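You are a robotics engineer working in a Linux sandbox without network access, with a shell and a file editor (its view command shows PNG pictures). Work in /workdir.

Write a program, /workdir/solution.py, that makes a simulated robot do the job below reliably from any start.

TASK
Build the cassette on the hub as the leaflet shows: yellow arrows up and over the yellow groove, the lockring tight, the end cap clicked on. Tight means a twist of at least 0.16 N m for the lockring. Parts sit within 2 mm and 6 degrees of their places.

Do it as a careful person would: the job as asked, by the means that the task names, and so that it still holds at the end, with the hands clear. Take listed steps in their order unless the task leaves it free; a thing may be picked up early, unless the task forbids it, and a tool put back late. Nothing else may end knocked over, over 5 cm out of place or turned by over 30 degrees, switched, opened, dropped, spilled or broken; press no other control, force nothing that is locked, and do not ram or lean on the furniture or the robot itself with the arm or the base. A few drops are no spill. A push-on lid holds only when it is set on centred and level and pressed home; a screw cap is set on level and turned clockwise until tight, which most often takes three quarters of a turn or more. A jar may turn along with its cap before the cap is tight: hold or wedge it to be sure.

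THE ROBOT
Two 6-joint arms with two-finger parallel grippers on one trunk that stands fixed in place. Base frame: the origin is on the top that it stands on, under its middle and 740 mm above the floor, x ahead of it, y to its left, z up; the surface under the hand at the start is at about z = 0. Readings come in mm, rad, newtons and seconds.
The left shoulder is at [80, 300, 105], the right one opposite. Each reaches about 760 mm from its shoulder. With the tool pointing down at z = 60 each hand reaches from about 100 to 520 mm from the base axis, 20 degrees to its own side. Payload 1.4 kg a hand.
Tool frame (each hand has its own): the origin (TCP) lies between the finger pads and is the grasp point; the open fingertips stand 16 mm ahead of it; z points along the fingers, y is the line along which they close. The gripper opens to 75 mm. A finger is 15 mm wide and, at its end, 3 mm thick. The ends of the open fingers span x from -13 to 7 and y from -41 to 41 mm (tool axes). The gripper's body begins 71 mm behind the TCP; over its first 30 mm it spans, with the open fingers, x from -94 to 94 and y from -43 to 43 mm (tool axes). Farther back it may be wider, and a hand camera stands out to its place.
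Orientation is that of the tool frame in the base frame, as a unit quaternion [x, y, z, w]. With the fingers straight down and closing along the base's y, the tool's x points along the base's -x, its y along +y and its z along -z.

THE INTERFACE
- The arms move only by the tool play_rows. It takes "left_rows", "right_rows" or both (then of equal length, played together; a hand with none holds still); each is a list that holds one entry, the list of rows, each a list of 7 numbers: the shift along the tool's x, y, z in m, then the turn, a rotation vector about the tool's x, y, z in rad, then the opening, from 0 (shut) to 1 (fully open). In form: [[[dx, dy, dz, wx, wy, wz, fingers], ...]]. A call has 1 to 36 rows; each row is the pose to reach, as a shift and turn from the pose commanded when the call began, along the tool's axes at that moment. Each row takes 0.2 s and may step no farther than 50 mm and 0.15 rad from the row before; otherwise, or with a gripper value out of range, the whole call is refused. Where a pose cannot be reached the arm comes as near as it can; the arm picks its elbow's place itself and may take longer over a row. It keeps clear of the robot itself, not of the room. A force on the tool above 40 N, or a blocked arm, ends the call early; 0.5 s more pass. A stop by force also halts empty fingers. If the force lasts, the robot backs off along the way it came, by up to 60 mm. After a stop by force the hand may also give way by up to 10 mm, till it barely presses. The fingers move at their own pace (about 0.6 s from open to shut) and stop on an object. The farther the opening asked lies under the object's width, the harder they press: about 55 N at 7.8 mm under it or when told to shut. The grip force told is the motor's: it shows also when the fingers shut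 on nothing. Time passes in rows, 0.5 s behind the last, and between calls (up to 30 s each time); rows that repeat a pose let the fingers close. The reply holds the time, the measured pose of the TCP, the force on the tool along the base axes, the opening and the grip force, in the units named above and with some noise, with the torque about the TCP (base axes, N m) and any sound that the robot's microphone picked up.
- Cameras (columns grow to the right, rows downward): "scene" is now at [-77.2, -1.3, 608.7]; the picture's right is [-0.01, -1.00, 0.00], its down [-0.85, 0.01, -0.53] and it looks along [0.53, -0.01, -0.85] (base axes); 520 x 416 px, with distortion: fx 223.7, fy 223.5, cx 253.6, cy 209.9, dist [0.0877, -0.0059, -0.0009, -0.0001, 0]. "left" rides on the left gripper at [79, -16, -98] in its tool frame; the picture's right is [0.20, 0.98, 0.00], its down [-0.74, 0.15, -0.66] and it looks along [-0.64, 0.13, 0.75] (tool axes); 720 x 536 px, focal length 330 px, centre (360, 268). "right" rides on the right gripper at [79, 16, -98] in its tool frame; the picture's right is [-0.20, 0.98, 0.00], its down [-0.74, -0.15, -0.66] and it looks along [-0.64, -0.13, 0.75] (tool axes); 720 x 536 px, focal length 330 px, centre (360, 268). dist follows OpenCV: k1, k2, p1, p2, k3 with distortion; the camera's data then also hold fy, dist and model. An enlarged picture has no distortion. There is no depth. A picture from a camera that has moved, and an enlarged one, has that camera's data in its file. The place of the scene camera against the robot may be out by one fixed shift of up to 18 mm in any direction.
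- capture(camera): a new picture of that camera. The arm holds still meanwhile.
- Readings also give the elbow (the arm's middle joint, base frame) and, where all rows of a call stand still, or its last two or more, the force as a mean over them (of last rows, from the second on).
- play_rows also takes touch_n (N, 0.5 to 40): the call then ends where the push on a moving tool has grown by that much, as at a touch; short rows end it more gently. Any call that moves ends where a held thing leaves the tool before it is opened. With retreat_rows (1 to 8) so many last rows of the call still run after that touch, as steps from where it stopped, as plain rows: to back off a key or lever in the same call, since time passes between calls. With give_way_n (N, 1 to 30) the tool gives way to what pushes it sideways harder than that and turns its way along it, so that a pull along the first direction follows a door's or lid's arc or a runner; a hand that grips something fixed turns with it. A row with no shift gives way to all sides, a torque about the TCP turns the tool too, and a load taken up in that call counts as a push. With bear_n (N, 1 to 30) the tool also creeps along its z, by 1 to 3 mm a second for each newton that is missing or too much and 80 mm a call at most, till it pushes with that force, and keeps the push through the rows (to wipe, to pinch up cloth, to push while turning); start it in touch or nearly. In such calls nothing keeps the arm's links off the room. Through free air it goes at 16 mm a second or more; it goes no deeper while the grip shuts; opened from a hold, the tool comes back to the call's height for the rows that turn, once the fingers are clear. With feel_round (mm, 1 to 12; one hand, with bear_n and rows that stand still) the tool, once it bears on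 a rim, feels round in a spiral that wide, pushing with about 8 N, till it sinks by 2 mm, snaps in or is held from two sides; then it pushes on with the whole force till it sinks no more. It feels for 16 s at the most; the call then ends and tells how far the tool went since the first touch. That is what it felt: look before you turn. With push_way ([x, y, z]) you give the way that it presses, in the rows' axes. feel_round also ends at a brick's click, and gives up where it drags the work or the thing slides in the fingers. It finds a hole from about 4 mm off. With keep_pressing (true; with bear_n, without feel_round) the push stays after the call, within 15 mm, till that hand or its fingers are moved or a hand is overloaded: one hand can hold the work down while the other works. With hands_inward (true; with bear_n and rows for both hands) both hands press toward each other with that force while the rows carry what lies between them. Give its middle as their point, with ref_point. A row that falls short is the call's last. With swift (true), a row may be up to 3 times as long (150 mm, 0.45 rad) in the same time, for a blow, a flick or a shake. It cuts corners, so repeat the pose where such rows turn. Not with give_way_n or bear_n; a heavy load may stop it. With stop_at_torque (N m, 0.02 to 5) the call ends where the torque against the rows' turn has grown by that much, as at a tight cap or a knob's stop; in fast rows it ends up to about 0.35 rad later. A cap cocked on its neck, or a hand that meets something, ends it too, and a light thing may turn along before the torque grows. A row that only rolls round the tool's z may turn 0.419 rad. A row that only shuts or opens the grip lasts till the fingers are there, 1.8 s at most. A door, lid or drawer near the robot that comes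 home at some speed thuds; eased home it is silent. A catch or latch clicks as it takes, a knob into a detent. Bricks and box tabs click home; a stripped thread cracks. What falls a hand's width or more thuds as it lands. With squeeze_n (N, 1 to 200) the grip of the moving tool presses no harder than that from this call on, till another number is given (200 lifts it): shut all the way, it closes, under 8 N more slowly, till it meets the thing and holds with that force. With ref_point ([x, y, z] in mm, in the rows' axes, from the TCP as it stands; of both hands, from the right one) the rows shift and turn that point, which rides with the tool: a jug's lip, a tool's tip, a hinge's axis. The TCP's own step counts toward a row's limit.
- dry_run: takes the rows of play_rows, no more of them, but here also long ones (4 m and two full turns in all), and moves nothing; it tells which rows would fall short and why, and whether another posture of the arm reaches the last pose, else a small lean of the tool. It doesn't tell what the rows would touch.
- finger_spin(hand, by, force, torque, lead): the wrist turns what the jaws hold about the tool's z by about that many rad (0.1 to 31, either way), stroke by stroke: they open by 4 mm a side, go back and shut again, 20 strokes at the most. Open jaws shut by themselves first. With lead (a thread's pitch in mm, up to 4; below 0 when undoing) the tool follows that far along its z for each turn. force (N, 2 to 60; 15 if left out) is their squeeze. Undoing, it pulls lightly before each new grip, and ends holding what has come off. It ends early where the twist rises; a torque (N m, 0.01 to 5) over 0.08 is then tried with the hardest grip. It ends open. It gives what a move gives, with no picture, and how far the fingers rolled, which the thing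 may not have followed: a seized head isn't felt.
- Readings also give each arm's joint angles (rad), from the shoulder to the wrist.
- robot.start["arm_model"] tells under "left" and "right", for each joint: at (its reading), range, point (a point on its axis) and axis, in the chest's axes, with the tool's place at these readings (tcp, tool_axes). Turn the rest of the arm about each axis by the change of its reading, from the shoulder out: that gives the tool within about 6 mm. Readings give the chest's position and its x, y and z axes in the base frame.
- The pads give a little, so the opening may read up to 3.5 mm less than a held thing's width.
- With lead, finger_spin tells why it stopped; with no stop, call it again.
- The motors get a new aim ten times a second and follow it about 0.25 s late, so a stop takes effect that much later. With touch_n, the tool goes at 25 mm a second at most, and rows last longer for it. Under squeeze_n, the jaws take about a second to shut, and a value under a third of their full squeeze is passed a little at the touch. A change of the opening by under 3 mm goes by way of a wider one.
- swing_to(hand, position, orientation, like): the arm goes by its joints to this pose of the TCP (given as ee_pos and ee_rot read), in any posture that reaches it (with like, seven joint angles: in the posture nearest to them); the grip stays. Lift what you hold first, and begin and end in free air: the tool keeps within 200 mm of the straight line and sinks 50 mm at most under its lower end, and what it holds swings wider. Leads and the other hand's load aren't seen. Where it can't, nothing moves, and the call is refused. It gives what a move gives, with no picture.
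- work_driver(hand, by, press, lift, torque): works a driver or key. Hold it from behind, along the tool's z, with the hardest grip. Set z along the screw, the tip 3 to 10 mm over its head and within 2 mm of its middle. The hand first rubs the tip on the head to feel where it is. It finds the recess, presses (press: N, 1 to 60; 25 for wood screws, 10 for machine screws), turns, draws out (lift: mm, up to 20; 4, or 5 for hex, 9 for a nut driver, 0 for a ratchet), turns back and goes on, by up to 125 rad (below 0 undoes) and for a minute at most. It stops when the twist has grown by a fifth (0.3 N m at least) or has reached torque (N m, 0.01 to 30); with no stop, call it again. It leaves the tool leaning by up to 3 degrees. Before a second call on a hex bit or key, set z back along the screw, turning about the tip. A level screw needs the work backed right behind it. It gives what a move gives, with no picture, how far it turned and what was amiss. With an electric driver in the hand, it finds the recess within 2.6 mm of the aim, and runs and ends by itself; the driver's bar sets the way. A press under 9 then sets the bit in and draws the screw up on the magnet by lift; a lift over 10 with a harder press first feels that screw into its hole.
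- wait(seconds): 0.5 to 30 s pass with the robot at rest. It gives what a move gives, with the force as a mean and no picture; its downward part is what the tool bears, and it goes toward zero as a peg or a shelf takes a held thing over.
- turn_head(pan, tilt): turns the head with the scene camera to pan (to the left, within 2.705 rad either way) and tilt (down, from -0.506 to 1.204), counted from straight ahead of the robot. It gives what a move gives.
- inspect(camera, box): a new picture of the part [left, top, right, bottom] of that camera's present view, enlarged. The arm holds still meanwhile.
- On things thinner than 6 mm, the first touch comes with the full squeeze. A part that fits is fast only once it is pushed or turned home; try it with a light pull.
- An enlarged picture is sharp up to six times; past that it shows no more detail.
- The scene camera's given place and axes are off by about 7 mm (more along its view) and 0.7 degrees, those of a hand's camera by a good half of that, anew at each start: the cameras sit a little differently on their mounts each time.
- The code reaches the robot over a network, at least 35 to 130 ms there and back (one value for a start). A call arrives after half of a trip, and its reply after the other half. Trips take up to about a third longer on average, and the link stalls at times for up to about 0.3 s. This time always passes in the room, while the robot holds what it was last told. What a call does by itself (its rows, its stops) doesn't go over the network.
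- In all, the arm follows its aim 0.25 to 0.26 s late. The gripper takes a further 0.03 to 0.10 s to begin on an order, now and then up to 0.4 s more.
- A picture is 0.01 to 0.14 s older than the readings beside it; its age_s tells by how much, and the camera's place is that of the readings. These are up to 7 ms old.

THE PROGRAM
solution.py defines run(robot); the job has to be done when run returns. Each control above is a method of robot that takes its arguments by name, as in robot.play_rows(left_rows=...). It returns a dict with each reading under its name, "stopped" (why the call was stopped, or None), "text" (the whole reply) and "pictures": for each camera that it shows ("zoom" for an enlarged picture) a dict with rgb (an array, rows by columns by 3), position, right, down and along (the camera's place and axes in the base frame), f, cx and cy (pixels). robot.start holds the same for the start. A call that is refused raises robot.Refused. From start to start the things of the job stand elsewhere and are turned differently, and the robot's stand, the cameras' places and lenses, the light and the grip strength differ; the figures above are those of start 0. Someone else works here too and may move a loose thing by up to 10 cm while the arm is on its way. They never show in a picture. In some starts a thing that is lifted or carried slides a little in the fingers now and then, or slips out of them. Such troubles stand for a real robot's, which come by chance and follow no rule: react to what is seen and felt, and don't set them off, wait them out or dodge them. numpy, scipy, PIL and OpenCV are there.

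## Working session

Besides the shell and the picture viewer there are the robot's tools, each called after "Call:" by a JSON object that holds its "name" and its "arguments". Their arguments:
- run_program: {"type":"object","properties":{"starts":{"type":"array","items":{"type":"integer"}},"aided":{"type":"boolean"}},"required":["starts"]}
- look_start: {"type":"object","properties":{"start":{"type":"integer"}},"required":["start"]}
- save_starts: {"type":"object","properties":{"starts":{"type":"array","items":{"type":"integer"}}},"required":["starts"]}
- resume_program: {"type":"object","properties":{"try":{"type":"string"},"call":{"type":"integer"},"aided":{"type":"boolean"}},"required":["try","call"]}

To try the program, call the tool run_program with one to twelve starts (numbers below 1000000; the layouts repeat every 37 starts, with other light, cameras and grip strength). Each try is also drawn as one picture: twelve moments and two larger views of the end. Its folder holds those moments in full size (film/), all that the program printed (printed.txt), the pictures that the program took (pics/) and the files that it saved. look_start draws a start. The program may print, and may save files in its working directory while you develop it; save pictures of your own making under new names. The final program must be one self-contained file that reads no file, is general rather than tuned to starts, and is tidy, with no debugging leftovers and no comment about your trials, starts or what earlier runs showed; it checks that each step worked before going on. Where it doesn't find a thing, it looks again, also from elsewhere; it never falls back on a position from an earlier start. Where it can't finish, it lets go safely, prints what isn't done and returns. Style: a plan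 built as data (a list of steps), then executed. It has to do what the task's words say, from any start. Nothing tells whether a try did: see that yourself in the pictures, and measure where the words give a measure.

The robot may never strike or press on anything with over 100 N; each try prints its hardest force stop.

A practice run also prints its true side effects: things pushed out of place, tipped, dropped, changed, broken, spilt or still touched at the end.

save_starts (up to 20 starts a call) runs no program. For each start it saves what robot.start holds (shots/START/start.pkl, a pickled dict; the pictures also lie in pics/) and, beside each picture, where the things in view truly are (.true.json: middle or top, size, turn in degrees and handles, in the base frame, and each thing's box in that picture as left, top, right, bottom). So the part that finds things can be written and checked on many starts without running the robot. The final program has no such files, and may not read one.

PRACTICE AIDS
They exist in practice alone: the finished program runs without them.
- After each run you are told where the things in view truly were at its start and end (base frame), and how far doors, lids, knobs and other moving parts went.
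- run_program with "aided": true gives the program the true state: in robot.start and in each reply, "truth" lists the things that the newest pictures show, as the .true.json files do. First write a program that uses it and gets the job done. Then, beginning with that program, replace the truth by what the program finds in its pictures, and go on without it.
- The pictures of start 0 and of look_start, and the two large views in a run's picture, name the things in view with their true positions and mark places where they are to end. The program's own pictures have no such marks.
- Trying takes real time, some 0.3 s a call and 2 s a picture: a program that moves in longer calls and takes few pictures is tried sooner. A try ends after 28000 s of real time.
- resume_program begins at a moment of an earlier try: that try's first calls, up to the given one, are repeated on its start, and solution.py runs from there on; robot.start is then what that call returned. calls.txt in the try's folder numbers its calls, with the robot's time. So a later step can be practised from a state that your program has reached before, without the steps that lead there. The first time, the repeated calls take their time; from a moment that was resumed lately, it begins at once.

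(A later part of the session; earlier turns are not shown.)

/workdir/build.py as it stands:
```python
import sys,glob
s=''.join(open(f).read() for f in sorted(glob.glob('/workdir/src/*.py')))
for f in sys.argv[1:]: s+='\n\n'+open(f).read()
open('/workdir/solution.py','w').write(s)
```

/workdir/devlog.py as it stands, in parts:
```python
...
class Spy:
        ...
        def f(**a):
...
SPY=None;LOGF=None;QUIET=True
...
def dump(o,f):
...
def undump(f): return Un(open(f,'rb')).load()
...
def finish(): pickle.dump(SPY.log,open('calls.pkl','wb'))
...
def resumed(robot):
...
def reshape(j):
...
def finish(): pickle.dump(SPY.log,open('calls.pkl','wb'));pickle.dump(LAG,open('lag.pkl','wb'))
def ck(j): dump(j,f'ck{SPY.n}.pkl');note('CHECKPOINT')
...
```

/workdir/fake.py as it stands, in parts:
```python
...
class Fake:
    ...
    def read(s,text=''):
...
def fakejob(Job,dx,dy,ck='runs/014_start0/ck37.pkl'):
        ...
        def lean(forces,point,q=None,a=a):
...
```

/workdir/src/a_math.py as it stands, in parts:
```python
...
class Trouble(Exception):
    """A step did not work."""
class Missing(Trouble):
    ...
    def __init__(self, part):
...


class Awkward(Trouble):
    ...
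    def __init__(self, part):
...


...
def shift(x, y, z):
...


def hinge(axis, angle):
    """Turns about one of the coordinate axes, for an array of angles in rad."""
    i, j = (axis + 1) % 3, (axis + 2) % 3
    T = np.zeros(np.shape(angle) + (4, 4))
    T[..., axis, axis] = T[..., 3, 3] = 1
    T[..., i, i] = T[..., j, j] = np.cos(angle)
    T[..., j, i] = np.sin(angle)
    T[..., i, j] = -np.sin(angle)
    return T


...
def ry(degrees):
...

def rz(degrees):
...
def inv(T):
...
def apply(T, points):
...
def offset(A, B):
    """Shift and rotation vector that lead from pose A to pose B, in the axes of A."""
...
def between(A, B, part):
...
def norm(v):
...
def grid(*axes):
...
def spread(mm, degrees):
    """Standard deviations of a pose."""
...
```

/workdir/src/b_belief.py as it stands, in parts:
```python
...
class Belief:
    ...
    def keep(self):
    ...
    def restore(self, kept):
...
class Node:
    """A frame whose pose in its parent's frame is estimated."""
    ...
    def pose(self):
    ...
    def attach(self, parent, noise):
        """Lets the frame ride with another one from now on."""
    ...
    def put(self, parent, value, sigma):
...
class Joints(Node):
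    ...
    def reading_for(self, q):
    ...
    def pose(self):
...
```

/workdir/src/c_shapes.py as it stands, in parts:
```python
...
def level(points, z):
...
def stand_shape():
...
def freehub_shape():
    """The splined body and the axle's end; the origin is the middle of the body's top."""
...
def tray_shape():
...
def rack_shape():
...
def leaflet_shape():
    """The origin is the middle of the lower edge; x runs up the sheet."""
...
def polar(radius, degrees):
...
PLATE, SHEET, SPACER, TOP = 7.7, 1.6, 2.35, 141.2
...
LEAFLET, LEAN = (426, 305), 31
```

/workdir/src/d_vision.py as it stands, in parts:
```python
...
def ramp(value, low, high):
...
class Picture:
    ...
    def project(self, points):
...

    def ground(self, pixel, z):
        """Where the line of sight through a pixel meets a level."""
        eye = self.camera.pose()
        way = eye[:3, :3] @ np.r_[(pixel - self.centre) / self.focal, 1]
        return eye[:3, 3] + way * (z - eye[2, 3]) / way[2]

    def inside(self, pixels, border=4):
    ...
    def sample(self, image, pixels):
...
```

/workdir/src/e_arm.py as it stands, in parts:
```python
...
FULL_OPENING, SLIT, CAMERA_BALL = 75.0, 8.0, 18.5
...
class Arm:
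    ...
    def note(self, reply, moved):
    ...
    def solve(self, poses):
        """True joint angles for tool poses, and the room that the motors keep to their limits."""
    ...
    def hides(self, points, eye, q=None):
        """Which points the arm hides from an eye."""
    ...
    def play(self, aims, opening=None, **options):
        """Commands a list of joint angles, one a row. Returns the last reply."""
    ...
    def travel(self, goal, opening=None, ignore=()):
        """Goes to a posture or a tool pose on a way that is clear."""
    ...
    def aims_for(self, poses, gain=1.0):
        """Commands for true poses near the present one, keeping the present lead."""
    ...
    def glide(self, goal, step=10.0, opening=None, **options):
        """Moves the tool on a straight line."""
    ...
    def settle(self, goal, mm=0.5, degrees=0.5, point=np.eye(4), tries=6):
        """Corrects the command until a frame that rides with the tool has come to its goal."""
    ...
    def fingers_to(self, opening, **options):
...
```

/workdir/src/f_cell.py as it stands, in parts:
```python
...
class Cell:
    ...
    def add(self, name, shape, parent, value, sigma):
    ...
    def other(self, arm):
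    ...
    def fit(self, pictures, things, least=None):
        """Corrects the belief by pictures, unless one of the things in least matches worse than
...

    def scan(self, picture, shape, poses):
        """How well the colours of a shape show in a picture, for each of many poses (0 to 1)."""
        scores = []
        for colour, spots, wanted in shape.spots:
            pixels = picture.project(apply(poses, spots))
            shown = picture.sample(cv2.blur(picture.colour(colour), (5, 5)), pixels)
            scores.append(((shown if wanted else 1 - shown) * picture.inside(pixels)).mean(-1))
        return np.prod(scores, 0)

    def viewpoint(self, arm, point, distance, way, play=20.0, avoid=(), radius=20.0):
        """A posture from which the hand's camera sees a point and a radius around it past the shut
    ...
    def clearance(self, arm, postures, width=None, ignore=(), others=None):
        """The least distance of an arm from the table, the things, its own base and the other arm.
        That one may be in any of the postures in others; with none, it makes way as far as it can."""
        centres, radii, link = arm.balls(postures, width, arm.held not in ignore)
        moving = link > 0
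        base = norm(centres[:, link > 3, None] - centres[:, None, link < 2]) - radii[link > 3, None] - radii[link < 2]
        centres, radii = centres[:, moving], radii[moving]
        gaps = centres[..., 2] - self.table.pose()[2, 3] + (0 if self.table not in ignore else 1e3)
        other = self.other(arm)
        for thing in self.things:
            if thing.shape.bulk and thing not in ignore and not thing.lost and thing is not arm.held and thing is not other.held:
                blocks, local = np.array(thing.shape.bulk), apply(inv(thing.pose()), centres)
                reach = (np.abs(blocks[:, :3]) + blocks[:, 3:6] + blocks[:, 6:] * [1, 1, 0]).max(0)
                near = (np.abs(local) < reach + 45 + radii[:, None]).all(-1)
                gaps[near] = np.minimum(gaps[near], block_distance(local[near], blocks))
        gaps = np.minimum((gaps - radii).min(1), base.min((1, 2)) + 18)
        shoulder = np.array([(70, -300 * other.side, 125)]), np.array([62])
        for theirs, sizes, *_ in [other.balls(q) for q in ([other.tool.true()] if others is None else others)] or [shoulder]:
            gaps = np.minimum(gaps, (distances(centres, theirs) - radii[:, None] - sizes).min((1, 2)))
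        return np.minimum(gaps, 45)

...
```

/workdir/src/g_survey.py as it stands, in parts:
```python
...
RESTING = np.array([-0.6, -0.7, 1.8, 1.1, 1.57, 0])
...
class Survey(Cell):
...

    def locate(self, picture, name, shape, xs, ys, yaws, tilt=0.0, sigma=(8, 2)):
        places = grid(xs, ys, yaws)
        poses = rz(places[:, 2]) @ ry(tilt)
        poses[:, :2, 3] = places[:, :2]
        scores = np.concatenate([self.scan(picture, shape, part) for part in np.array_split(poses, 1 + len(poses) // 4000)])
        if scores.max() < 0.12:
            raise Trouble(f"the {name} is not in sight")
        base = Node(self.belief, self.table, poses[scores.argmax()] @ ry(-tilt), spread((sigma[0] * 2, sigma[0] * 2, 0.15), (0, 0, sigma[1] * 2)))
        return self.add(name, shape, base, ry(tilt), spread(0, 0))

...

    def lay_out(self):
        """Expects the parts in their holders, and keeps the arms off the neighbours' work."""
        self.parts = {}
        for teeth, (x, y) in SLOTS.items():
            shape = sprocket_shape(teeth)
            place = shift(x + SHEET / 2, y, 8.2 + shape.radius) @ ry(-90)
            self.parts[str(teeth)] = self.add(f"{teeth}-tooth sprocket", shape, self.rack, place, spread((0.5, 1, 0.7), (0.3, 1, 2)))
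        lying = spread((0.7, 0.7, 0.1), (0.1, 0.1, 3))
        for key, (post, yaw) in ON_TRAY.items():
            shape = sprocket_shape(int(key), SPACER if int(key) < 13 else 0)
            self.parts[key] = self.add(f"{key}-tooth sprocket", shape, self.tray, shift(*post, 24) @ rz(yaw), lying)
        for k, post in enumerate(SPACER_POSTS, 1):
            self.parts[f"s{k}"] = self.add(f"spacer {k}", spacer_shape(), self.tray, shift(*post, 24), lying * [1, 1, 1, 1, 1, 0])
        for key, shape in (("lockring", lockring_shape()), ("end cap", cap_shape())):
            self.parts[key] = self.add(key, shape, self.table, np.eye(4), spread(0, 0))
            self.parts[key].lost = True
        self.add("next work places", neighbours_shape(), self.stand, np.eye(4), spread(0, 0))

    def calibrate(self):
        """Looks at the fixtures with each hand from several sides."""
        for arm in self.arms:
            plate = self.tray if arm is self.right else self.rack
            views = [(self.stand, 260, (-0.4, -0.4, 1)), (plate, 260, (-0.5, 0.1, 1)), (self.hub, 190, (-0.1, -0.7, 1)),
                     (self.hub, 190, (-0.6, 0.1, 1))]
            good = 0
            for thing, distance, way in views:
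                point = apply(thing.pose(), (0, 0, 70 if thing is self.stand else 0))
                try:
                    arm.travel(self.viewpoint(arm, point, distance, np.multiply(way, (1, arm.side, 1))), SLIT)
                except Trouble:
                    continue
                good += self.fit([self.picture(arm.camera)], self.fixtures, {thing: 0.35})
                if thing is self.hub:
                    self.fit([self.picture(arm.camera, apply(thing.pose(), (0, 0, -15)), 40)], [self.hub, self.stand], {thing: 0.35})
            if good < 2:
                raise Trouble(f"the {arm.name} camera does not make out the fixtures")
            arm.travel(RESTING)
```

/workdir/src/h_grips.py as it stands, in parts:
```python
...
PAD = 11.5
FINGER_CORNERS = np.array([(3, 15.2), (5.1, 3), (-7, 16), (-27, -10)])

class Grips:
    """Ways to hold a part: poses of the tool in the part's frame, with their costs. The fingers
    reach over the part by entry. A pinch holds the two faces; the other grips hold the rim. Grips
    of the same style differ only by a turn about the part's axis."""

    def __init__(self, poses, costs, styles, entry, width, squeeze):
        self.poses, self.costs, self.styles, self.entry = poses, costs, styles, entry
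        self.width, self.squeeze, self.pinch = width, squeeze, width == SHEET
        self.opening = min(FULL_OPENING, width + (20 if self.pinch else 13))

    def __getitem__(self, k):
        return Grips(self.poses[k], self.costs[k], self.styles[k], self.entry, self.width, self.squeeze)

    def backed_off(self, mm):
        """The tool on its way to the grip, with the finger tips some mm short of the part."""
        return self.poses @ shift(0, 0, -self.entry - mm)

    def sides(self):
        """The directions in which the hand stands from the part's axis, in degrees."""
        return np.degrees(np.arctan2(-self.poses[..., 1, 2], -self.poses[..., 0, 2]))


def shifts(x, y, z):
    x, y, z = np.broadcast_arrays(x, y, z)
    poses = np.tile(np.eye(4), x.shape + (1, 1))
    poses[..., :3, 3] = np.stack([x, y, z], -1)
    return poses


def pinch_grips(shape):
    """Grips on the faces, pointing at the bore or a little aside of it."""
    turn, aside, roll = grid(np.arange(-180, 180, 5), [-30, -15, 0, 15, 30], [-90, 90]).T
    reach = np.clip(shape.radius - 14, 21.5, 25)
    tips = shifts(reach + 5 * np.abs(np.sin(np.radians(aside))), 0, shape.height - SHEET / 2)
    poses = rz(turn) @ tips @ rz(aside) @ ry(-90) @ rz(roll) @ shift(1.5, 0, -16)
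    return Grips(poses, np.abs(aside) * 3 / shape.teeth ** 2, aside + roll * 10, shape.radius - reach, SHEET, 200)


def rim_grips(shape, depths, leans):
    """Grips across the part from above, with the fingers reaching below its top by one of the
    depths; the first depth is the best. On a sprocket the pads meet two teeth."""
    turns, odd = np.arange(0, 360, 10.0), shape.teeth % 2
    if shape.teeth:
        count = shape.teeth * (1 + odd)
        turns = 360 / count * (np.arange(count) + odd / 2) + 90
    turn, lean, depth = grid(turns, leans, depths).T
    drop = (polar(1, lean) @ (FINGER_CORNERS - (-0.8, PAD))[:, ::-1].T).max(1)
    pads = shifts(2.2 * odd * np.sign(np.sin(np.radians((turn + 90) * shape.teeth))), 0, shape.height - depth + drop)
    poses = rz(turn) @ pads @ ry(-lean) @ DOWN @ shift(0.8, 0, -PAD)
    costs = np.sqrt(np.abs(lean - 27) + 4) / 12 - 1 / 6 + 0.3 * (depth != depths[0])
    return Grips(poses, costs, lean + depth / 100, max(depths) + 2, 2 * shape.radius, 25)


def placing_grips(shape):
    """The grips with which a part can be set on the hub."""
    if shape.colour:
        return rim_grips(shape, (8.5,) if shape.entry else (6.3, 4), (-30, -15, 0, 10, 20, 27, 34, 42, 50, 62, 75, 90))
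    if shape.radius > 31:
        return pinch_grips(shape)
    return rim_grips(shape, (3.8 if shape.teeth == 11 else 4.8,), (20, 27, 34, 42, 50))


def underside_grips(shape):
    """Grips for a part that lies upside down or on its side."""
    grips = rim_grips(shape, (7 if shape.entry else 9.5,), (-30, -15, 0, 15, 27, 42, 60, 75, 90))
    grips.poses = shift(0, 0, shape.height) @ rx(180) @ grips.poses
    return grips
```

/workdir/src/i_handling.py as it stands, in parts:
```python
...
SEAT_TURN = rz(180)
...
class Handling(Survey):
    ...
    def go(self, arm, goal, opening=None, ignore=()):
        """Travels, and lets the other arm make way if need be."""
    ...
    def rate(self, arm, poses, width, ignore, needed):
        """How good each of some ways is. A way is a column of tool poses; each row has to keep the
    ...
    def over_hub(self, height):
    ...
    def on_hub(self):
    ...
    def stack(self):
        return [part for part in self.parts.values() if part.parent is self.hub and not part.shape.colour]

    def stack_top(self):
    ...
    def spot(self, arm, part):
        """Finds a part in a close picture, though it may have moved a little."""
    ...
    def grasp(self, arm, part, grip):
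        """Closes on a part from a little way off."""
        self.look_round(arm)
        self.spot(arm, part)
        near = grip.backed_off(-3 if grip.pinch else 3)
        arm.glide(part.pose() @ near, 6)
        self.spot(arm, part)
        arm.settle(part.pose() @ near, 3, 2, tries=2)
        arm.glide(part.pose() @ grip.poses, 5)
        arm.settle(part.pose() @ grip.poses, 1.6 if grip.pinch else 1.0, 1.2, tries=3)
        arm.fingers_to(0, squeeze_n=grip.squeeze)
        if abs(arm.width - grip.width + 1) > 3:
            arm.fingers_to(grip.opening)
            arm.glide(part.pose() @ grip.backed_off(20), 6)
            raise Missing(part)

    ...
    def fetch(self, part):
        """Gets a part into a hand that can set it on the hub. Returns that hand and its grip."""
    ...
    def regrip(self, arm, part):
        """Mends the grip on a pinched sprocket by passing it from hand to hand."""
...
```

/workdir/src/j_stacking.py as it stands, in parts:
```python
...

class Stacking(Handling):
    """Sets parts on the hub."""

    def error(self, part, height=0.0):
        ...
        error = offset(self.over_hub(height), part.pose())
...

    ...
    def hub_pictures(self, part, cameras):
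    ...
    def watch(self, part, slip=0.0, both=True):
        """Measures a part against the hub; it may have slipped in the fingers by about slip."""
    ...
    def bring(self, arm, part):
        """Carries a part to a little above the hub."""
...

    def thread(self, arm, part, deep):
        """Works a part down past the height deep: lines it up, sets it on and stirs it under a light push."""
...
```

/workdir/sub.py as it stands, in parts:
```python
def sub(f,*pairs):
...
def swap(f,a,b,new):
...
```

```bash
cd /workdir
cat > /tmp/e.py <<'E'
exec(open('sub.py').read())
sub('src/h_grips.py','[(3, 15.2), (5.1, 3)','[(4, 16), (5.1, 3)',
 '(8.5,) if shape.entry else (6.3, 4)','(8,) if shape.entry else (6, 4.5)',
 '(3.8 if shape.teeth == 11 else 4.8,)','(5 if shape.height > 3 else 6,)',
 '(7 if shape.entry else 9.5,)','(8 if shape.entry else 10.5,)',
 'max(depths) + 2,','max(depths) + 1,')
sub('src/f_cell.py','base.min((1, 2)) + 18','base.min((1, 2)) + 11',
 '''    def scan(self, picture, shape, poses):
        """How well the colours of a shape show in a picture, for each of many poses (0 to 1)."""
        scores = []
        for colour, spots, wanted in shape.spots:
            pixels = picture.project(apply(poses, spots))
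            shown = picture.sample(cv2.blur(picture.colour(colour), (5, 5)), pixels)
            scores.append(((shown if wanted else 1 - shown) * picture.inside(pixels)).mean(-1))
        return np.prod(scores, 0)
''','''    def covered(self, picture):
        """A mask of the places in a picture where an arm hides the table."""
        columns, rows = picture.size // 6
        points = picture.ground(grid(np.arange(columns), np.arange(rows)) * 6 + 3, 0)
        mask = np.any([arm.hides(points, picture.camera.pose()[:3, 3]) for arm in self.arms], 0)
        return cv2.resize(cv2.dilate(np.uint8(mask.reshape(columns, rows).T), np.ones((3, 3))), tuple(map(int, picture.size))) > 0

    def scan(self, picture, shape, poses, covered=False):
        """How well the colours of a shape show in a picture, for each of many poses (0 to 1)."""
        scores = []
        for colour, spots, wanted in shape.spots:
            pixels = picture.project(apply(poses, spots))
            shown = picture.sample(np.where(covered, 0.5, cv2.blur(picture.colour(colour), (5, 5))), pixels)
            scores.append(((shown if wanted else 1 - shown) * picture.inside(pixels)).mean(-1))
        return np.prod(scores, 0)
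''')
sub('src/d_vision.py','''    def ground(self, pixel, z):
        """Where the line of sight through a pixel meets a level."""
        eye = self.camera.pose()
        way = eye[:3, :3] @ np.r_[(pixel - self.centre) / self.focal, 1]
        return eye[:3, 3] + way * (z - eye[2, 3]) / way[2]
''','''    def ground(self, pixels, z):
        """Where the lines of sight through pixels meet a level."""
        eye = self.camera.pose()
        ways = np.insert((pixels - self.centre) / self.focal, 2, 1, axis=-1) @ eye[:3, :3].T
        return eye[:3, 3] + ways * (z - eye[2, 3]) / np.minimum(ways[..., 2:], -1e-3)
''')
swap('src/g_survey.py','    def locate(','    def lay_out(','''    def locate(self, picture, thing, middle, reach, step, yaws):
        """Searches a picture for a fixture, around a place and up to some mm from it."""
        places = grid(*(np.arange(-far, far + 1, step) for far in reach), yaws)
        poses = shifts(*(middle + places[:, :2]).T, 0) @ rz(places[:, 2])
        covered = self.covered(picture)
        scores = np.concatenate([self.scan(picture, thing.shape, part @ thing.value, covered)
                                 for part in np.array_split(poses, 1 + len(poses) // 4000)])
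        best = (scores * np.exp(-0.15 * norm(places[:, :2] / reach) ** 2)).argmax()
        thing.parent.put(self.table, poses[best], spread((16, 16, 0.15), (0, 0, 4)))
        return scores[best] > 0.12

    def fixture(self, name, shape, tilt=0.0):
        return self.add(name, shape, Node(self.belief, self.table, np.eye(4), spread(0, 0)), ry(tilt), spread(0, 0))

    def turn_head(self, pan, tilt):
        self.robot.turn_head(pan=float(pan), tilt=float(tilt))
        return self.picture(self.scene)

    def locate_beside(self, picture, thing):
        """Searches for a fixture that stands beside or behind the hub."""
        side, reach = {self.tray: ((0, -220), 60), self.rack: ((0, 220), 60), self.leaflet: ((170, 0), 140)}[thing]
        return self.locate(picture, thing, self.stand.pose()[:2, 3] + side, (reach, reach), reach / 15, np.arange(-15, 16, 3))

    def find_fixtures(self):
        self.stand = self.fixture("hub", stand_shape())
        self.hub = self.add("freehub", freehub_shape(), self.stand, shift(0, 0, TOP), spread(0.3, (0.05, 0.05, 0.3)))
        if not any(self.locate(self.turn_head(pan, 0.95), self.stand, (330, -150), (280, 700), 6, [0]) for pan in (0, -0.7, 0.7)):
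            raise Trouble("the hub is not in sight")
        x, y = self.stand.pose()[:2, 3]
        self.turn_head(np.arctan2(y, x + 60), np.arctan2(560, np.hypot(x + 100, y)))
        self.tray, self.rack = self.fixture("tray", tray_shape()), self.fixture("rack", rack_shape())
        self.leaflet = self.fixture("leaflet", leaflet_shape(), LEAN - 90)
        self.fixtures = [self.stand, self.hub, self.tray, self.rack]
        views = {self.rack: (0, 170, 20, 230), self.tray: (0, -170, 20, 260), self.leaflet: (230, 0, 130, 350)}
        pictures = {thing: self.picture(self.scene, (x + dx, y + dy, z), radius) for thing, (dx, dy, z, radius) in views.items()}
        for thing, picture in pictures.items():
            if not self.locate_beside(picture, thing):
                raise Trouble(f"the {thing.name} is not in sight")
        self.lay_out()
        for thing, picture in pictures.items():
            if not self.fit([picture], [self.stand, self.hub, thing], {thing: 0.4}):
                self.fit([picture], [self.stand, self.hub])

''')
swap('src/g_survey.py','    def calibrate(',None,'''    def calibrate(self):
        """Looks at the fixtures with each hand from several sides."""
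        for arm, plate in zip(self.arms, (self.tray, self.rack)):
            views = [(self.stand, 260, (-0.4, -0.4, 1)), (plate, 260, (-0.5, 0.1, 1)), (self.hub, 190, (-0.1, -0.7, 1)),
                     (self.hub, 190, (-0.6, 0.1, 1)), (plate, 330, (-0.8, 0.3, 1)), (self.stand, 300, (-0.8, 0, 1))]
            seen = []
            for thing, distance, way in views:
                point = apply(thing.pose(), (0, 0, 70 if thing is self.stand else 0))
                try:
                    arm.travel(self.viewpoint(arm, point, distance, np.multiply(way, (1, arm.side, 1))), SLIT)
                except Trouble:
                    continue
                picture = self.picture(arm.camera)
                if self.fit([picture], self.fixtures, {thing: 0.35}) or (
                        thing is plate and self.locate_beside(picture, plate) and self.fit([picture], self.fixtures, {plate: 0.35})):
                    seen.append(thing)
                if thing is self.hub:
                    self.fit([self.picture(arm.camera, apply(thing.pose(), (0, 0, -15)), 40)], [self.hub, self.stand], {thing: 0.35})
                if len(seen) > 3 and plate in seen:
                    break
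            if len(seen) < 2 or plate not in seen:
                raise Trouble(f"the {arm.name} camera does not make out the fixtures")
            arm.travel(RESTING)
''')
s=open('src/h_grips.py').read();i=s.index('def shifts(');k=s.index('def pinch_grips')
sh=s[i:k];open('src/h_grips.py','w').write(s[:i]+s[k:])
sub('src/a_math.py','def hinge(',sh+'def hinge(')
sub('src/i_handling.py','''        return [part for part in self.parts.values() if part.parent is self.hub and not part.shape.colour]
''','''        """The sprockets and spacers on the hub, lowest first."""
        return sorted((part for part in self.parts.values() if part.parent is self.hub and not part.shape.colour),
                      key=lambda part: part.value[2, 3])
''','''        arm.settle(part.pose() @ grip.poses, 1.6 if grip.pinch else 1.0, 1.2, tries=3)
        arm.fingers_to(0, squeeze_n=grip.squeeze)
''','''        for attempt in range(3):
            if attempt:
                arm.fingers_to(grip.opening)
            arm.settle(part.pose() @ grip.poses, 1.6 if grip.pinch else 1.0, 1.2, tries=3)
            arm.fingers_to(0, squeeze_n=grip.squeeze)
            if abs((inv(part.pose()) @ arm.pose() - grip.poses)[2, 3]) < grip.play:
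                break
''')
sub('src/h_grips.py','''    def __init__(self, poses, costs, styles, entry, width, squeeze):
        self.poses, self.costs, self.styles, self.entry = poses, costs, styles, entry
        self.width, self.squeeze, self.pinch = width, squeeze, width == SHEET
        self.opening = min(FULL_OPENING, width + (20 if self.pinch else 13))

    def __getitem__(self, k):
        return Grips(self.poses[k], self.costs[k], self.styles[k], self.entry, self.width, self.squeeze)
''','''    def __init__(self, poses, costs, styles, entry, width, squeeze, play):
        self.poses, self.costs, self.styles, self.entry = poses, costs, styles, entry
        self.width, self.squeeze, self.play, self.pinch = width, squeeze, play, width == SHEET
        self.opening = min(FULL_OPENING, width + (20 if self.pinch else 13))

    def __getitem__(self, k):
        return Grips(self.poses[k], self.costs[k], self.styles[k], self.entry, self.width, self.squeeze, self.play)
''','shape.radius - reach, SHEET, 200)','shape.radius - reach, SHEET, 200, np.inf)','2 * shape.radius, 25)','2 * shape.radius, 25, 0.2 * max(depths) ** 2 / 5)',
'''reach over the part by entry. A pinch''','''reach over the part by entry, give or take the play. A pinch''')
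swap('src/j_stacking.py','    def thread(',None,'''    def finger_floor(self, arm, part):
        """The height of a part, held by its rim, at which the finger tips meet the sprocket below."""
        tips = apply(inv(part.value), [(x, side * arm.width / 2, z) for x, z in FINGER_CORNERS for side in (-1, 1)])
        return self.stack_top() - SPACER * (not self.stack()[-1].shape.teeth) - tips[:, 2].min()

    def thread(self, arm, part, deep):
        """Works a part down past a height, given as a function: lines it up, sets it on and stirs it under a light push."""
        entry = part.shape.entry
        arm.glide(self.over_hub(19) @ inv(part.value), 5)
        arm.settle(self.over_hub(19), 2.5, 1.5, part.value, 2)
        if entry < 10:
            arm.glide(self.over_hub(entry + 6) @ inv(part.value), 5)
        for attempt in range(8):
            for look in range(3):
                self.watch(part, 0.3 * bool(attempt), attempt > 0 and look == 0)
                move, turn = self.error(part, entry + 5)
                if norm(move[:2]) < 1.4 and abs(move[2]) < 3 and norm(turn) < 1.5:
                    break
                arm.settle(self.over_hub(entry + 5), 0.8, 1.0, part.value, 2)
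            hover, start, point = arm.aim, part.pose(), self.hub.pose()[:3, 3]
            goal = self.over_hub(entry - 2.5) @ rz((0, 0, 1, -1, 0, 2, -2, 0)[attempt])
            aims = arm.aims_for([between(start, goal, k) @ inv(part.value) for k in (0.3, 0.6, 0.85, 1)])
            touch = aims[-1]
            arm.play(np.vstack([aims, touch + arm.lean([(0, 0, -1), (0, 0, -2.5)], point)]))
            for forces in (None, STIR):
                if forces is not None:
                    arm.play(touch + arm.lean(forces, point))
                if self.height(part) > deep() - 1.2:
                    self.watch(part, 0.3, self.height(part) < deep() + 1.2)
                move, turn = self.error(part)
                if move[2] < deep() and norm(move[:2]) < (2.5 if move[2] < entry - 3 else 0.9):
                    return
            arm.play(arm.ramp(arm.aim, hover, 5))
            arm.glide(self.over_hub(entry + 7) @ inv(part.value), 4)
        raise Trouble(f"the {part.name} does not go on the hub")

    def way_down(self, arm, part):
        """Tool poses that carry a pinched sprocket down the splines and then draw the fingers off
        it, low enough that it cannot wedge. There are none if the grip does not allow it."""
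        seat, held, radius = self.stack_top(), inv(part.value), part.shape.radius
        below, best = max([0] + [other.shape.radius for other in self.stack()[-2:]]), (500, [])
        for aside in (0, 25, -25, 50, -50):
            tools = shifts(*np.outer(np.arange(0, 90, 4), apply(rz(aside), held[:3, 2]) * (-1, -1, 0)).T) @ held
            tips = norm(apply(tools, [(x, 0, 16) for x in (-7, -2, 4)])[..., :2]).min(-1)
            tools, tips = tools[tips < radius + 22], tips[tips < radius + 22]
            if not 18.7 < tips[0] < radius - 6 or tips.min() < 18.7:
                continue
            heights, raised = seat + 0.5 + 0.25 * (below - tips - 12).clip(0) + 0.7 * (tips - radius - 5).clip(0), 0
            for _ in range(30):
                poses = self.over_hub(0) @ shifts(0, 0, heights + raised) @ tools
                q, room = arm.solve(poses)
                blocked = (self.clearance(arm, q, 6, self.on_hub() + [part, self.stand], []) < 1) | (room < 0.02)
                raised = raised + blocked
                if not blocked.any():
                    best = min(best, (raised[tips < radius].sum() + abs(aside), poses), key=lambda choice: choice[0])
                    break
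        return best[1]

    def let_down(self, arm, part, grip):
        """Slides a part down as far as the fingers can follow and lets it go."""
        seat = self.stack_top()
        if grip.pinch:
            low, *away = list(self.way_down(arm, part)) or [arm.pose(), arm.pose() @ shift(0, 0, -grip.entry - 12)]
        else:
            low = self.over_hub(max(seat, self.finger_floor(arm, part) - 1)) @ inv(part.value)
        if low[2, 3] < arm.pose()[2, 3] - 1:
            arm.glide(low, 4)
        if low[2, 3] < arm.pose()[2, 3] - 2.5:
            arm.play(arm.aim + arm.lean(np.c_[polar(1, 90 * np.arange(8)), np.full(8, -1.5)], self.hub.pose()[:3, 3]))
        arm.fingers_to(grip.width + (3.2 if grip.pinch else 10))
        arm.held = None
        part.put(self.hub, shift(0, 0, seat) @ SEAT_TURN, spread((0.2, 0.2, 0.25), (0.3, 0.3, 1.2 * bool(part.shape.teeth))))
        if grip.pinch:
            arm.play(arm.aims_for(away))
        else:
            arm.glide(shift(0, 0, 30) @ arm.pose(), 8)

    def seated(self, part, camera):
        """Whether a part lies at its place, a sprocket with its tabs in the grooves."""
        place, (picture,) = part.value, self.hub_pictures(part, [camera])
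        kept = self.belief.keep()
        if self.fit([picture], [part, self.hub], {part: 0.38}):
            error = offset(place, part.value)
            if abs(error[2]) < 0.8 and norm(error[3:5]) < 0.03:
                return True
        self.belief.restore(kept)
        return False

    def mount(self, key):
        """Sets a sprocket or a spacer on the splines."""
        part = self.parts[key]
        arm, grip = self.fetch(part)
        self.bring(arm, part)
        if grip.pinch and not len(self.way_down(arm, part)):
            arm, grip = self.regrip(arm, part)
            self.bring(arm, part)
        self.thread(arm, part, lambda: -4.0 if grip.pinch else max(-4.0, self.stack_top() + 0.7, self.finger_floor(arm, part) + 0.8))
        self.let_down(arm, part, grip)
        if not any(self.seated(part, camera) for camera in self.watchers):
            print("not seated", key)
''')
sub('src/j_stacking.py','class Stacking(','''STIR = np.array([(*polar(min(0.3 + k / 12, (25 - k) / 4), 72 * k), -max(1, k - 20)) for k in range(1, 25)])


class Stacking(''')
E
python /tmp/e.py
cat > src/l_closing.py <<'E'


# ------------------------------------------------------------------------------------- closing

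TIGHT, RING_SQUEEZE = 0.3, 15


class Closing(Finding):
    """Screws the lockring down and clicks the end cap on."""

    def arcs_from(self, arm, tools, width):
        """For tool poses on the lockring: the poses that turn it clockwise in steps of five degrees,
        and how many of those can be reached in a row."""
        hub = self.hub.pose()
        poses = (hub @ rz(-5.0 * np.arange(33)) @ inv(hub))[:, None] @ tools
        q, room = arm.solve(poses)
        free = np.cumprod(room > 0.1, 0).astype(bool)
        free[::3][free[::3]] = self.clearance(arm, q[::3][free[::3]], width, self.on_hub(), []) > 10
        return poses, np.cumprod(free, 0).sum(0)

    def stroke(self, arm, part, grip, push):
        """Turns the lockring as far as the arm goes. Returns whether the twist stopped it."""
        poses, (count,) = self.arcs_from(arm, (part.pose() @ inv(part.value))[None], grip.opening)
        q = arm.solve(poses[:max(count - 1, 2), 0])[0]
        aims = [arm.tool.reading_for(one) + arm.lean((0, 0, -push), self.hub.pose()[:3, 3], one) for one in q]
        arm.play(aims[:1], squeeze_n=RING_SQUEEZE)
        stopped = arm.play(aims[1:], stop_at_torque=TIGHT)["stopped"]
        arm.play([arm.tool.q])
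        return bool(stopped)

    def leave(self, arm, part, grip):
        """Lets go of a part on the hub."""
        height = self.height(part)
        arm.fingers_to(grip.opening)
        arm.held = None
        part.put(self.hub, shift(0, 0, height) @ SEAT_TURN, spread((0.3, 0.3, 1.0), (0.5, 0.5, 0)))
        arm.glide(shift(0, 0, 20) @ arm.pose(), 8)

    def ring_grip(self, part):
        """The hand and the grip with the longest stroke."""
        grips = rim_grips(part.shape, (5,), (15, 21, 27, 34, 42))
        grips.squeeze = RING_SQUEEZE
        ratings = {arm: np.where(np.isfinite(self.rate(arm, np.array([part.pose() @ grips.backed_off(20)]), grips.opening, self.on_hub(), (8,))),
                                 self.arcs_from(arm, part.pose() @ grips.poses, grips.opening)[1] - 20 * grips.costs, 0)
                   for arm in self.arms}
        arm = max(self.arms, key=lambda arm: ratings[arm].max())
        return arm, grips[ratings[arm].argmax()]
E
cat > x7.py <<'E'
class Job(Closing): pass
def clock(): return [c[3]['clock'] for c in SPY.log if 'clock' in c[3]][-1]
def heard(a): note('HEARD',[l for l in a.heard.split('\n') if not l.startswith(('left','right','chest','head','clock'))],'T',a.torque)
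def experiment(j):
    j.mount('11');ck(j)
    part=j.parts['lockring'];arm,grip=j.fetch(part);j.bring(arm,part)
    try: j.thread(arm,part,lambda:0.4)
    except Trouble as e: note('TROUBLE',e);return
    j.watch(part,0.3);ck(j)
    j.other(arm).travel(RESTING);j.watchers=[arm.camera,arm.camera]
    a,g=j.ring_grip(part) if False else (None,None)
    stops=0
    for k in range(14):
        note('===== stroke',k);s=j.stroke(arm,part,grip,3 if k<3 else 0);heard(arm);note('stopped',s,'h',j.height(part))
        j.leave(arm,part,grip);j.spot(arm,part);note('HEIGHT',np.r_[j.error(part)]);print(k,s,np.r_[j.error(part)]);ck(j)
        stops=stops+1 if s else 0
        if stops>=2: break
        part.value=shift(0,0,j.height(part))@SEAT_TURN
        arm,grip=j.ring_grip(part);j.go(arm,part.pose()@grip.backed_off(20),grip.opening,j.on_hub());j.grasp(arm,part,grip)
        part.attach(arm.tool,spread(0.3,(0.5,0.5,0)));arm.held=part
    if arm.held: j.leave(arm,part,grip)
    note('===== cap')
    part=j.parts['end cap'];arm,grip=j.fetch(part);j.bring(arm,part)
    j.thread(arm,part,lambda:9.5);j.watch(part,0.3);ck(j)
    base=arm.tool.q;p=j.hub.pose()[:3,3]
    for f in(3,6,9,12,16,20,25):
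        arm.play([base+arm.lean((0,0,-f),p)]*2);heard(arm);j.watch(part,0.3,False);print(f,j.height(part),'click' in arm.heard)
        if 'click' in arm.heard: break
    arm.play(arm.ramp(arm.aim,arm.tool.q,10));j.leave(arm,part,grip);j.spot(arm,part);print(np.r_[j.error(part)]);arm.travel(RESTING)
def run(robot):
    j=resumed(robot);t=time.time()
    try: experiment(j)
    except Trouble as e: print('TROUBLE',e);note('TROUBLE',e)
    finally: finish();print('real',round(time.time()-t),'clock',clock())
E
cat > f3.py <<'E'
exec(open('fake.py').read());exec(open('x7.py').read())
os.chdir('/tmp')
j=undump('/workdir/runs/022_start1/ck526.pkl');j.__class__=Job;reshape(j)
os.chdir('/workdir');dump(j,'/tmp/j.pkl');j,f=fakejob(Job,0,0,'/tmp/j.pkl');os.chdir('/tmp')
t=time.time();experiment(j);print(f.t,time.time()-t)
E
python f3.py; grep -n "stroke\|stop_at" /tmp/fake.txt | cut -c1-200 | head; python f1.py 0 6
```

```text
0 0 11 sim 624 calls 251 pics 188 real 28
  slow route left 2.3
  slow route left 2.9
  slow route right 2.8
-150 -350 11 sim 705 calls 281 pics 212 real 45Traceback (most recent call last):
  File "/workdir/f3.py", line 5, in <module>
    t=time.time();experiment(j);print(f.t,time.time()-t)
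                  ~~~~~~~~~~^^^
  File "<string>", line 5, in experiment
  File "/workdir/devlog.py", line 89, in ck
    def ck(j): dump(j,f'ck{SPY.n}.pkl');note('CHECKPOINT')
               ~~~~^^^^^^^^^^^^^^^^^^^^
  File "/workdir/devlog.py", line 30, in dump
    with open(f,'wb') as h: Pk(h).dump(o)
                            ~~~~~~~~~~^^^
AttributeError: Can't get local object 'fakejob.<locals>.lean'
```

```bash
cd /workdir; sed -i 's/^t=time.time();experiment/ck=lambda j:None;t=time.time();experiment/' f3.py; python f3.py 2>&1 | tail -20; grep -n "stop_at" /tmp/fake.txt | cut -c1-200 | head -4
```

```text
0 False [  0.     0.   -10.64  -0.     0.     0.  ]
1 False [  0.    -0.   -15.09  -0.     0.     0.  ]
2 False [  0.    -0.   -19.56  -0.     0.     0.  ]
3 False [  0.     0.   -19.53  -0.     0.     0.  ]
4 False [  0.   -0.  -19.5  -0.    0.    0. ]
5 False [  0.     0.   -19.47  -0.     0.     0.  ]
6 False [  0.     0.   -19.44  -0.     0.     0.  ]
7 False [  0.    -0.   -19.41  -0.     0.     0.  ]
8 False [  0.     0.   -19.38  -0.     0.     0.  ]
9 False [  0.    -0.   -19.35  -0.     0.     0.  ]
10 False [  0.    -0.   -19.32  -0.     0.     0.  ]
11 False [  0.    -0.   -19.29  -0.     0.     0.  ]
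12 False [  0.    -0.   -19.26  -0.     0.     0.  ]
13 False [  0.    -0.   -19.23  -0.     0.     0.  ]
3 1.233507462899638 True
[ 0.    0.    1.23 -0.    0.    0.  ]
349.5000000000007 6.190713405609131
65:25    play r 22 lag [ 0.1   0.37 -0.53  0.49  0.17  0.22] F [0 0 0] w 39 g 0 {'stop_at_torque': 0.3} [ -0.21   0.04 -10.65  -0.24  -0.21  -0.  ]
87:34    play r 24 lag [ 0.1   0.36 -0.51  0.49  0.17  0.22] F [0 0 0] w 39 g 0 {'stop_at_torque': 0.3} [ -0.14   0.2  -15.09  -0.23  -0.24  -0.  ]
109:43    play r 27 lag [ 0.09  0.37 -0.52  0.52  0.15  0.23] F [0 0 0] w 39 g 0 {'stop_at_torque': 0.3} [ -0.1    0.23 -19.57  -0.2   -0.28  -0.  ]
131:52    play r 25 lag [ 0.1   0.36 -0.52  0.5   0.16  0.23] F [0 0 0] w 39 g 0 {'stop_at_torque': 0.3} [ -0.07   0.2  -19.53  -0.22  -0.26  -0.  ]
```

```bash
cd /workdir; echo 022_start1/ck526.pkl > resume.txt; python build.py devlog.py x7.py
```

```text
(no output)
```

Call:
{"name": "resume_program", "arguments": {"try": "022_start1", "call": 526}}

```text
start 1: the program ran to its end; ended at 1219 s after 284 calls; force stops 0; side effects: none; picture: runs/023_start1/film.png
truly, at the start (base frame, mm): twenty-five tooth sprocket middle [387.0, 243.0, 61.0], turned 90.0 degrees; cassette spacer middle [256.0, -210.0, 25.0], turned -90.0 degrees; twenty-three tooth sprocket middle [388.0, 128.0, 57.0], turned 90.0 degrees; cassette spacer middle [256.0, -350.0, 25.0], turned -90.0 degrees; twenty-one tooth sprocket middle [333.0, 128.0, 53.0], turned 90.0 degrees; cassette spacer middle [328.0, -140.0, 25.0], turned -90.0 degrees; nineteen tooth sprocket middle [278.0, 243.0, 49.0], turned 90.0 degrees; cassette spacer middle [328.0, -280.0, 25.0], turned -90.0 degrees; seventeen tooth sprocket middle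 [333.0, 243.0, 44.0], turned 90.0 degrees; cassette spacer middle [400.0, -140.0, 25.0], turned -90.0 degrees; fifteen tooth sprocket middle [278.0, 128.0, 40.0], turned 90.0 degrees; cassette spacer middle [400.0, -280.0, 25.0], turned -90.0 degrees; fourteen tooth sprocket middle [328.0, -210.0, 25.0], turned -122.0 degrees; cassette spacer middle [400.0, -350.0, 25.0], turned -90.0 degrees; thirteen tooth sprocket middle [256.0, -140.0, 25.0], turned -99.0 degrees; twelve tooth sprocket middle [328.0, -350.0, 26.0], turned -76.0 degrees
truly, at the end (base frame, mm): twenty-five tooth sprocket middle [348.0, -30.0, 107.0], turned -91.0 degrees; twenty-three tooth sprocket middle [348.0, -30.0, 111.0], turned -91.0 degrees; twenty-one tooth sprocket middle [348.0, -30.0, 115.0], turned -91.0 degrees; nineteen tooth sprocket middle [348.0, -30.0, 119.0], turned -90.0 degrees; seventeen tooth sprocket middle [348.0, -30.0, 123.0], turned -90.0 degrees; fifteen tooth sprocket middle [348.0, -30.0, 127.0], turned -90.0 degrees; fourteen tooth sprocket middle [348.0, -30.0, 130.0], turned -90.0 degrees; thirteen tooth sprocket middle [348.0, -30.0, 134.0], turned -90.0 degrees; twelve tooth sprocket middle [348.0, -30.0, 137.0], turned -90.0 degrees; eleven tooth sprocket middle [348.0, -30.0, 141.0], turned -90.0 degrees; lockring middle [348.0, -30.0, 145.0], turned -108.0 degrees; axle end cap middle [348.0, -30.0, 153.0], turned -52.0 degrees; leaflet middle [592.0, -38.0, 133.0], turned -86.0 degrees; hex driver middle [418.0, 397.0, 76.0], turned -90.0 degrees; lower pulley middle [358.0, 407.0, 22.0], turned -90.0 degrees; pulley bush middle [310.0, 405.0, 23.0], turned -90.0 degrees
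0 False [ 0.09 -0.05 -1.53  0.25  0.3  -0.  ]
1 False [ 0.12 -0.01 -1.84  0.19  0.3  -0.  ]
2 False [ 0.02 -0.07 -2.22  0.28  0.2  -0.  ]
3 False [ 0.06 -0.07 -2.56  0.22  0.01 -0.  ]
4 False [ 0.08 -0.06 -2.86  0.19  0.13  0.  ]
5 False [ 0.13 -0.07 -3.12  0.25  0.16 -0.  ]
6 False [ 0.09 -0.12 -3.43  0.19  0.23 -0.  ]
7 False [ 0.14 -0.06 -3.72  0.32  0.3  -0.  ]
8 False [ 0.18 -0.06 -3.99  0.27  0.23 -0.  ]
9 False [-0.07 -0.03 -0.2  -0.27  0.22 -0.  ]
10 True [ 0.02  0.05 -0.12 -0.25  0.39 -0.  ]
11 True [ 0.07  0.48 -3.98 -0.08 -0.1   0.  ]
3 3.8929998284117744 False
6 3.4243603309240314 False
9 2.799107265421071 False
12 1.5874063573378692 False
16 0.8923577563942331 False
20 -0.2878447001460245 False
25 -0.8923281406004264 False
[ 0.14  0.06  3.73 -0.3   0.57 -0.  ]
real 689 clock 1219.0
```

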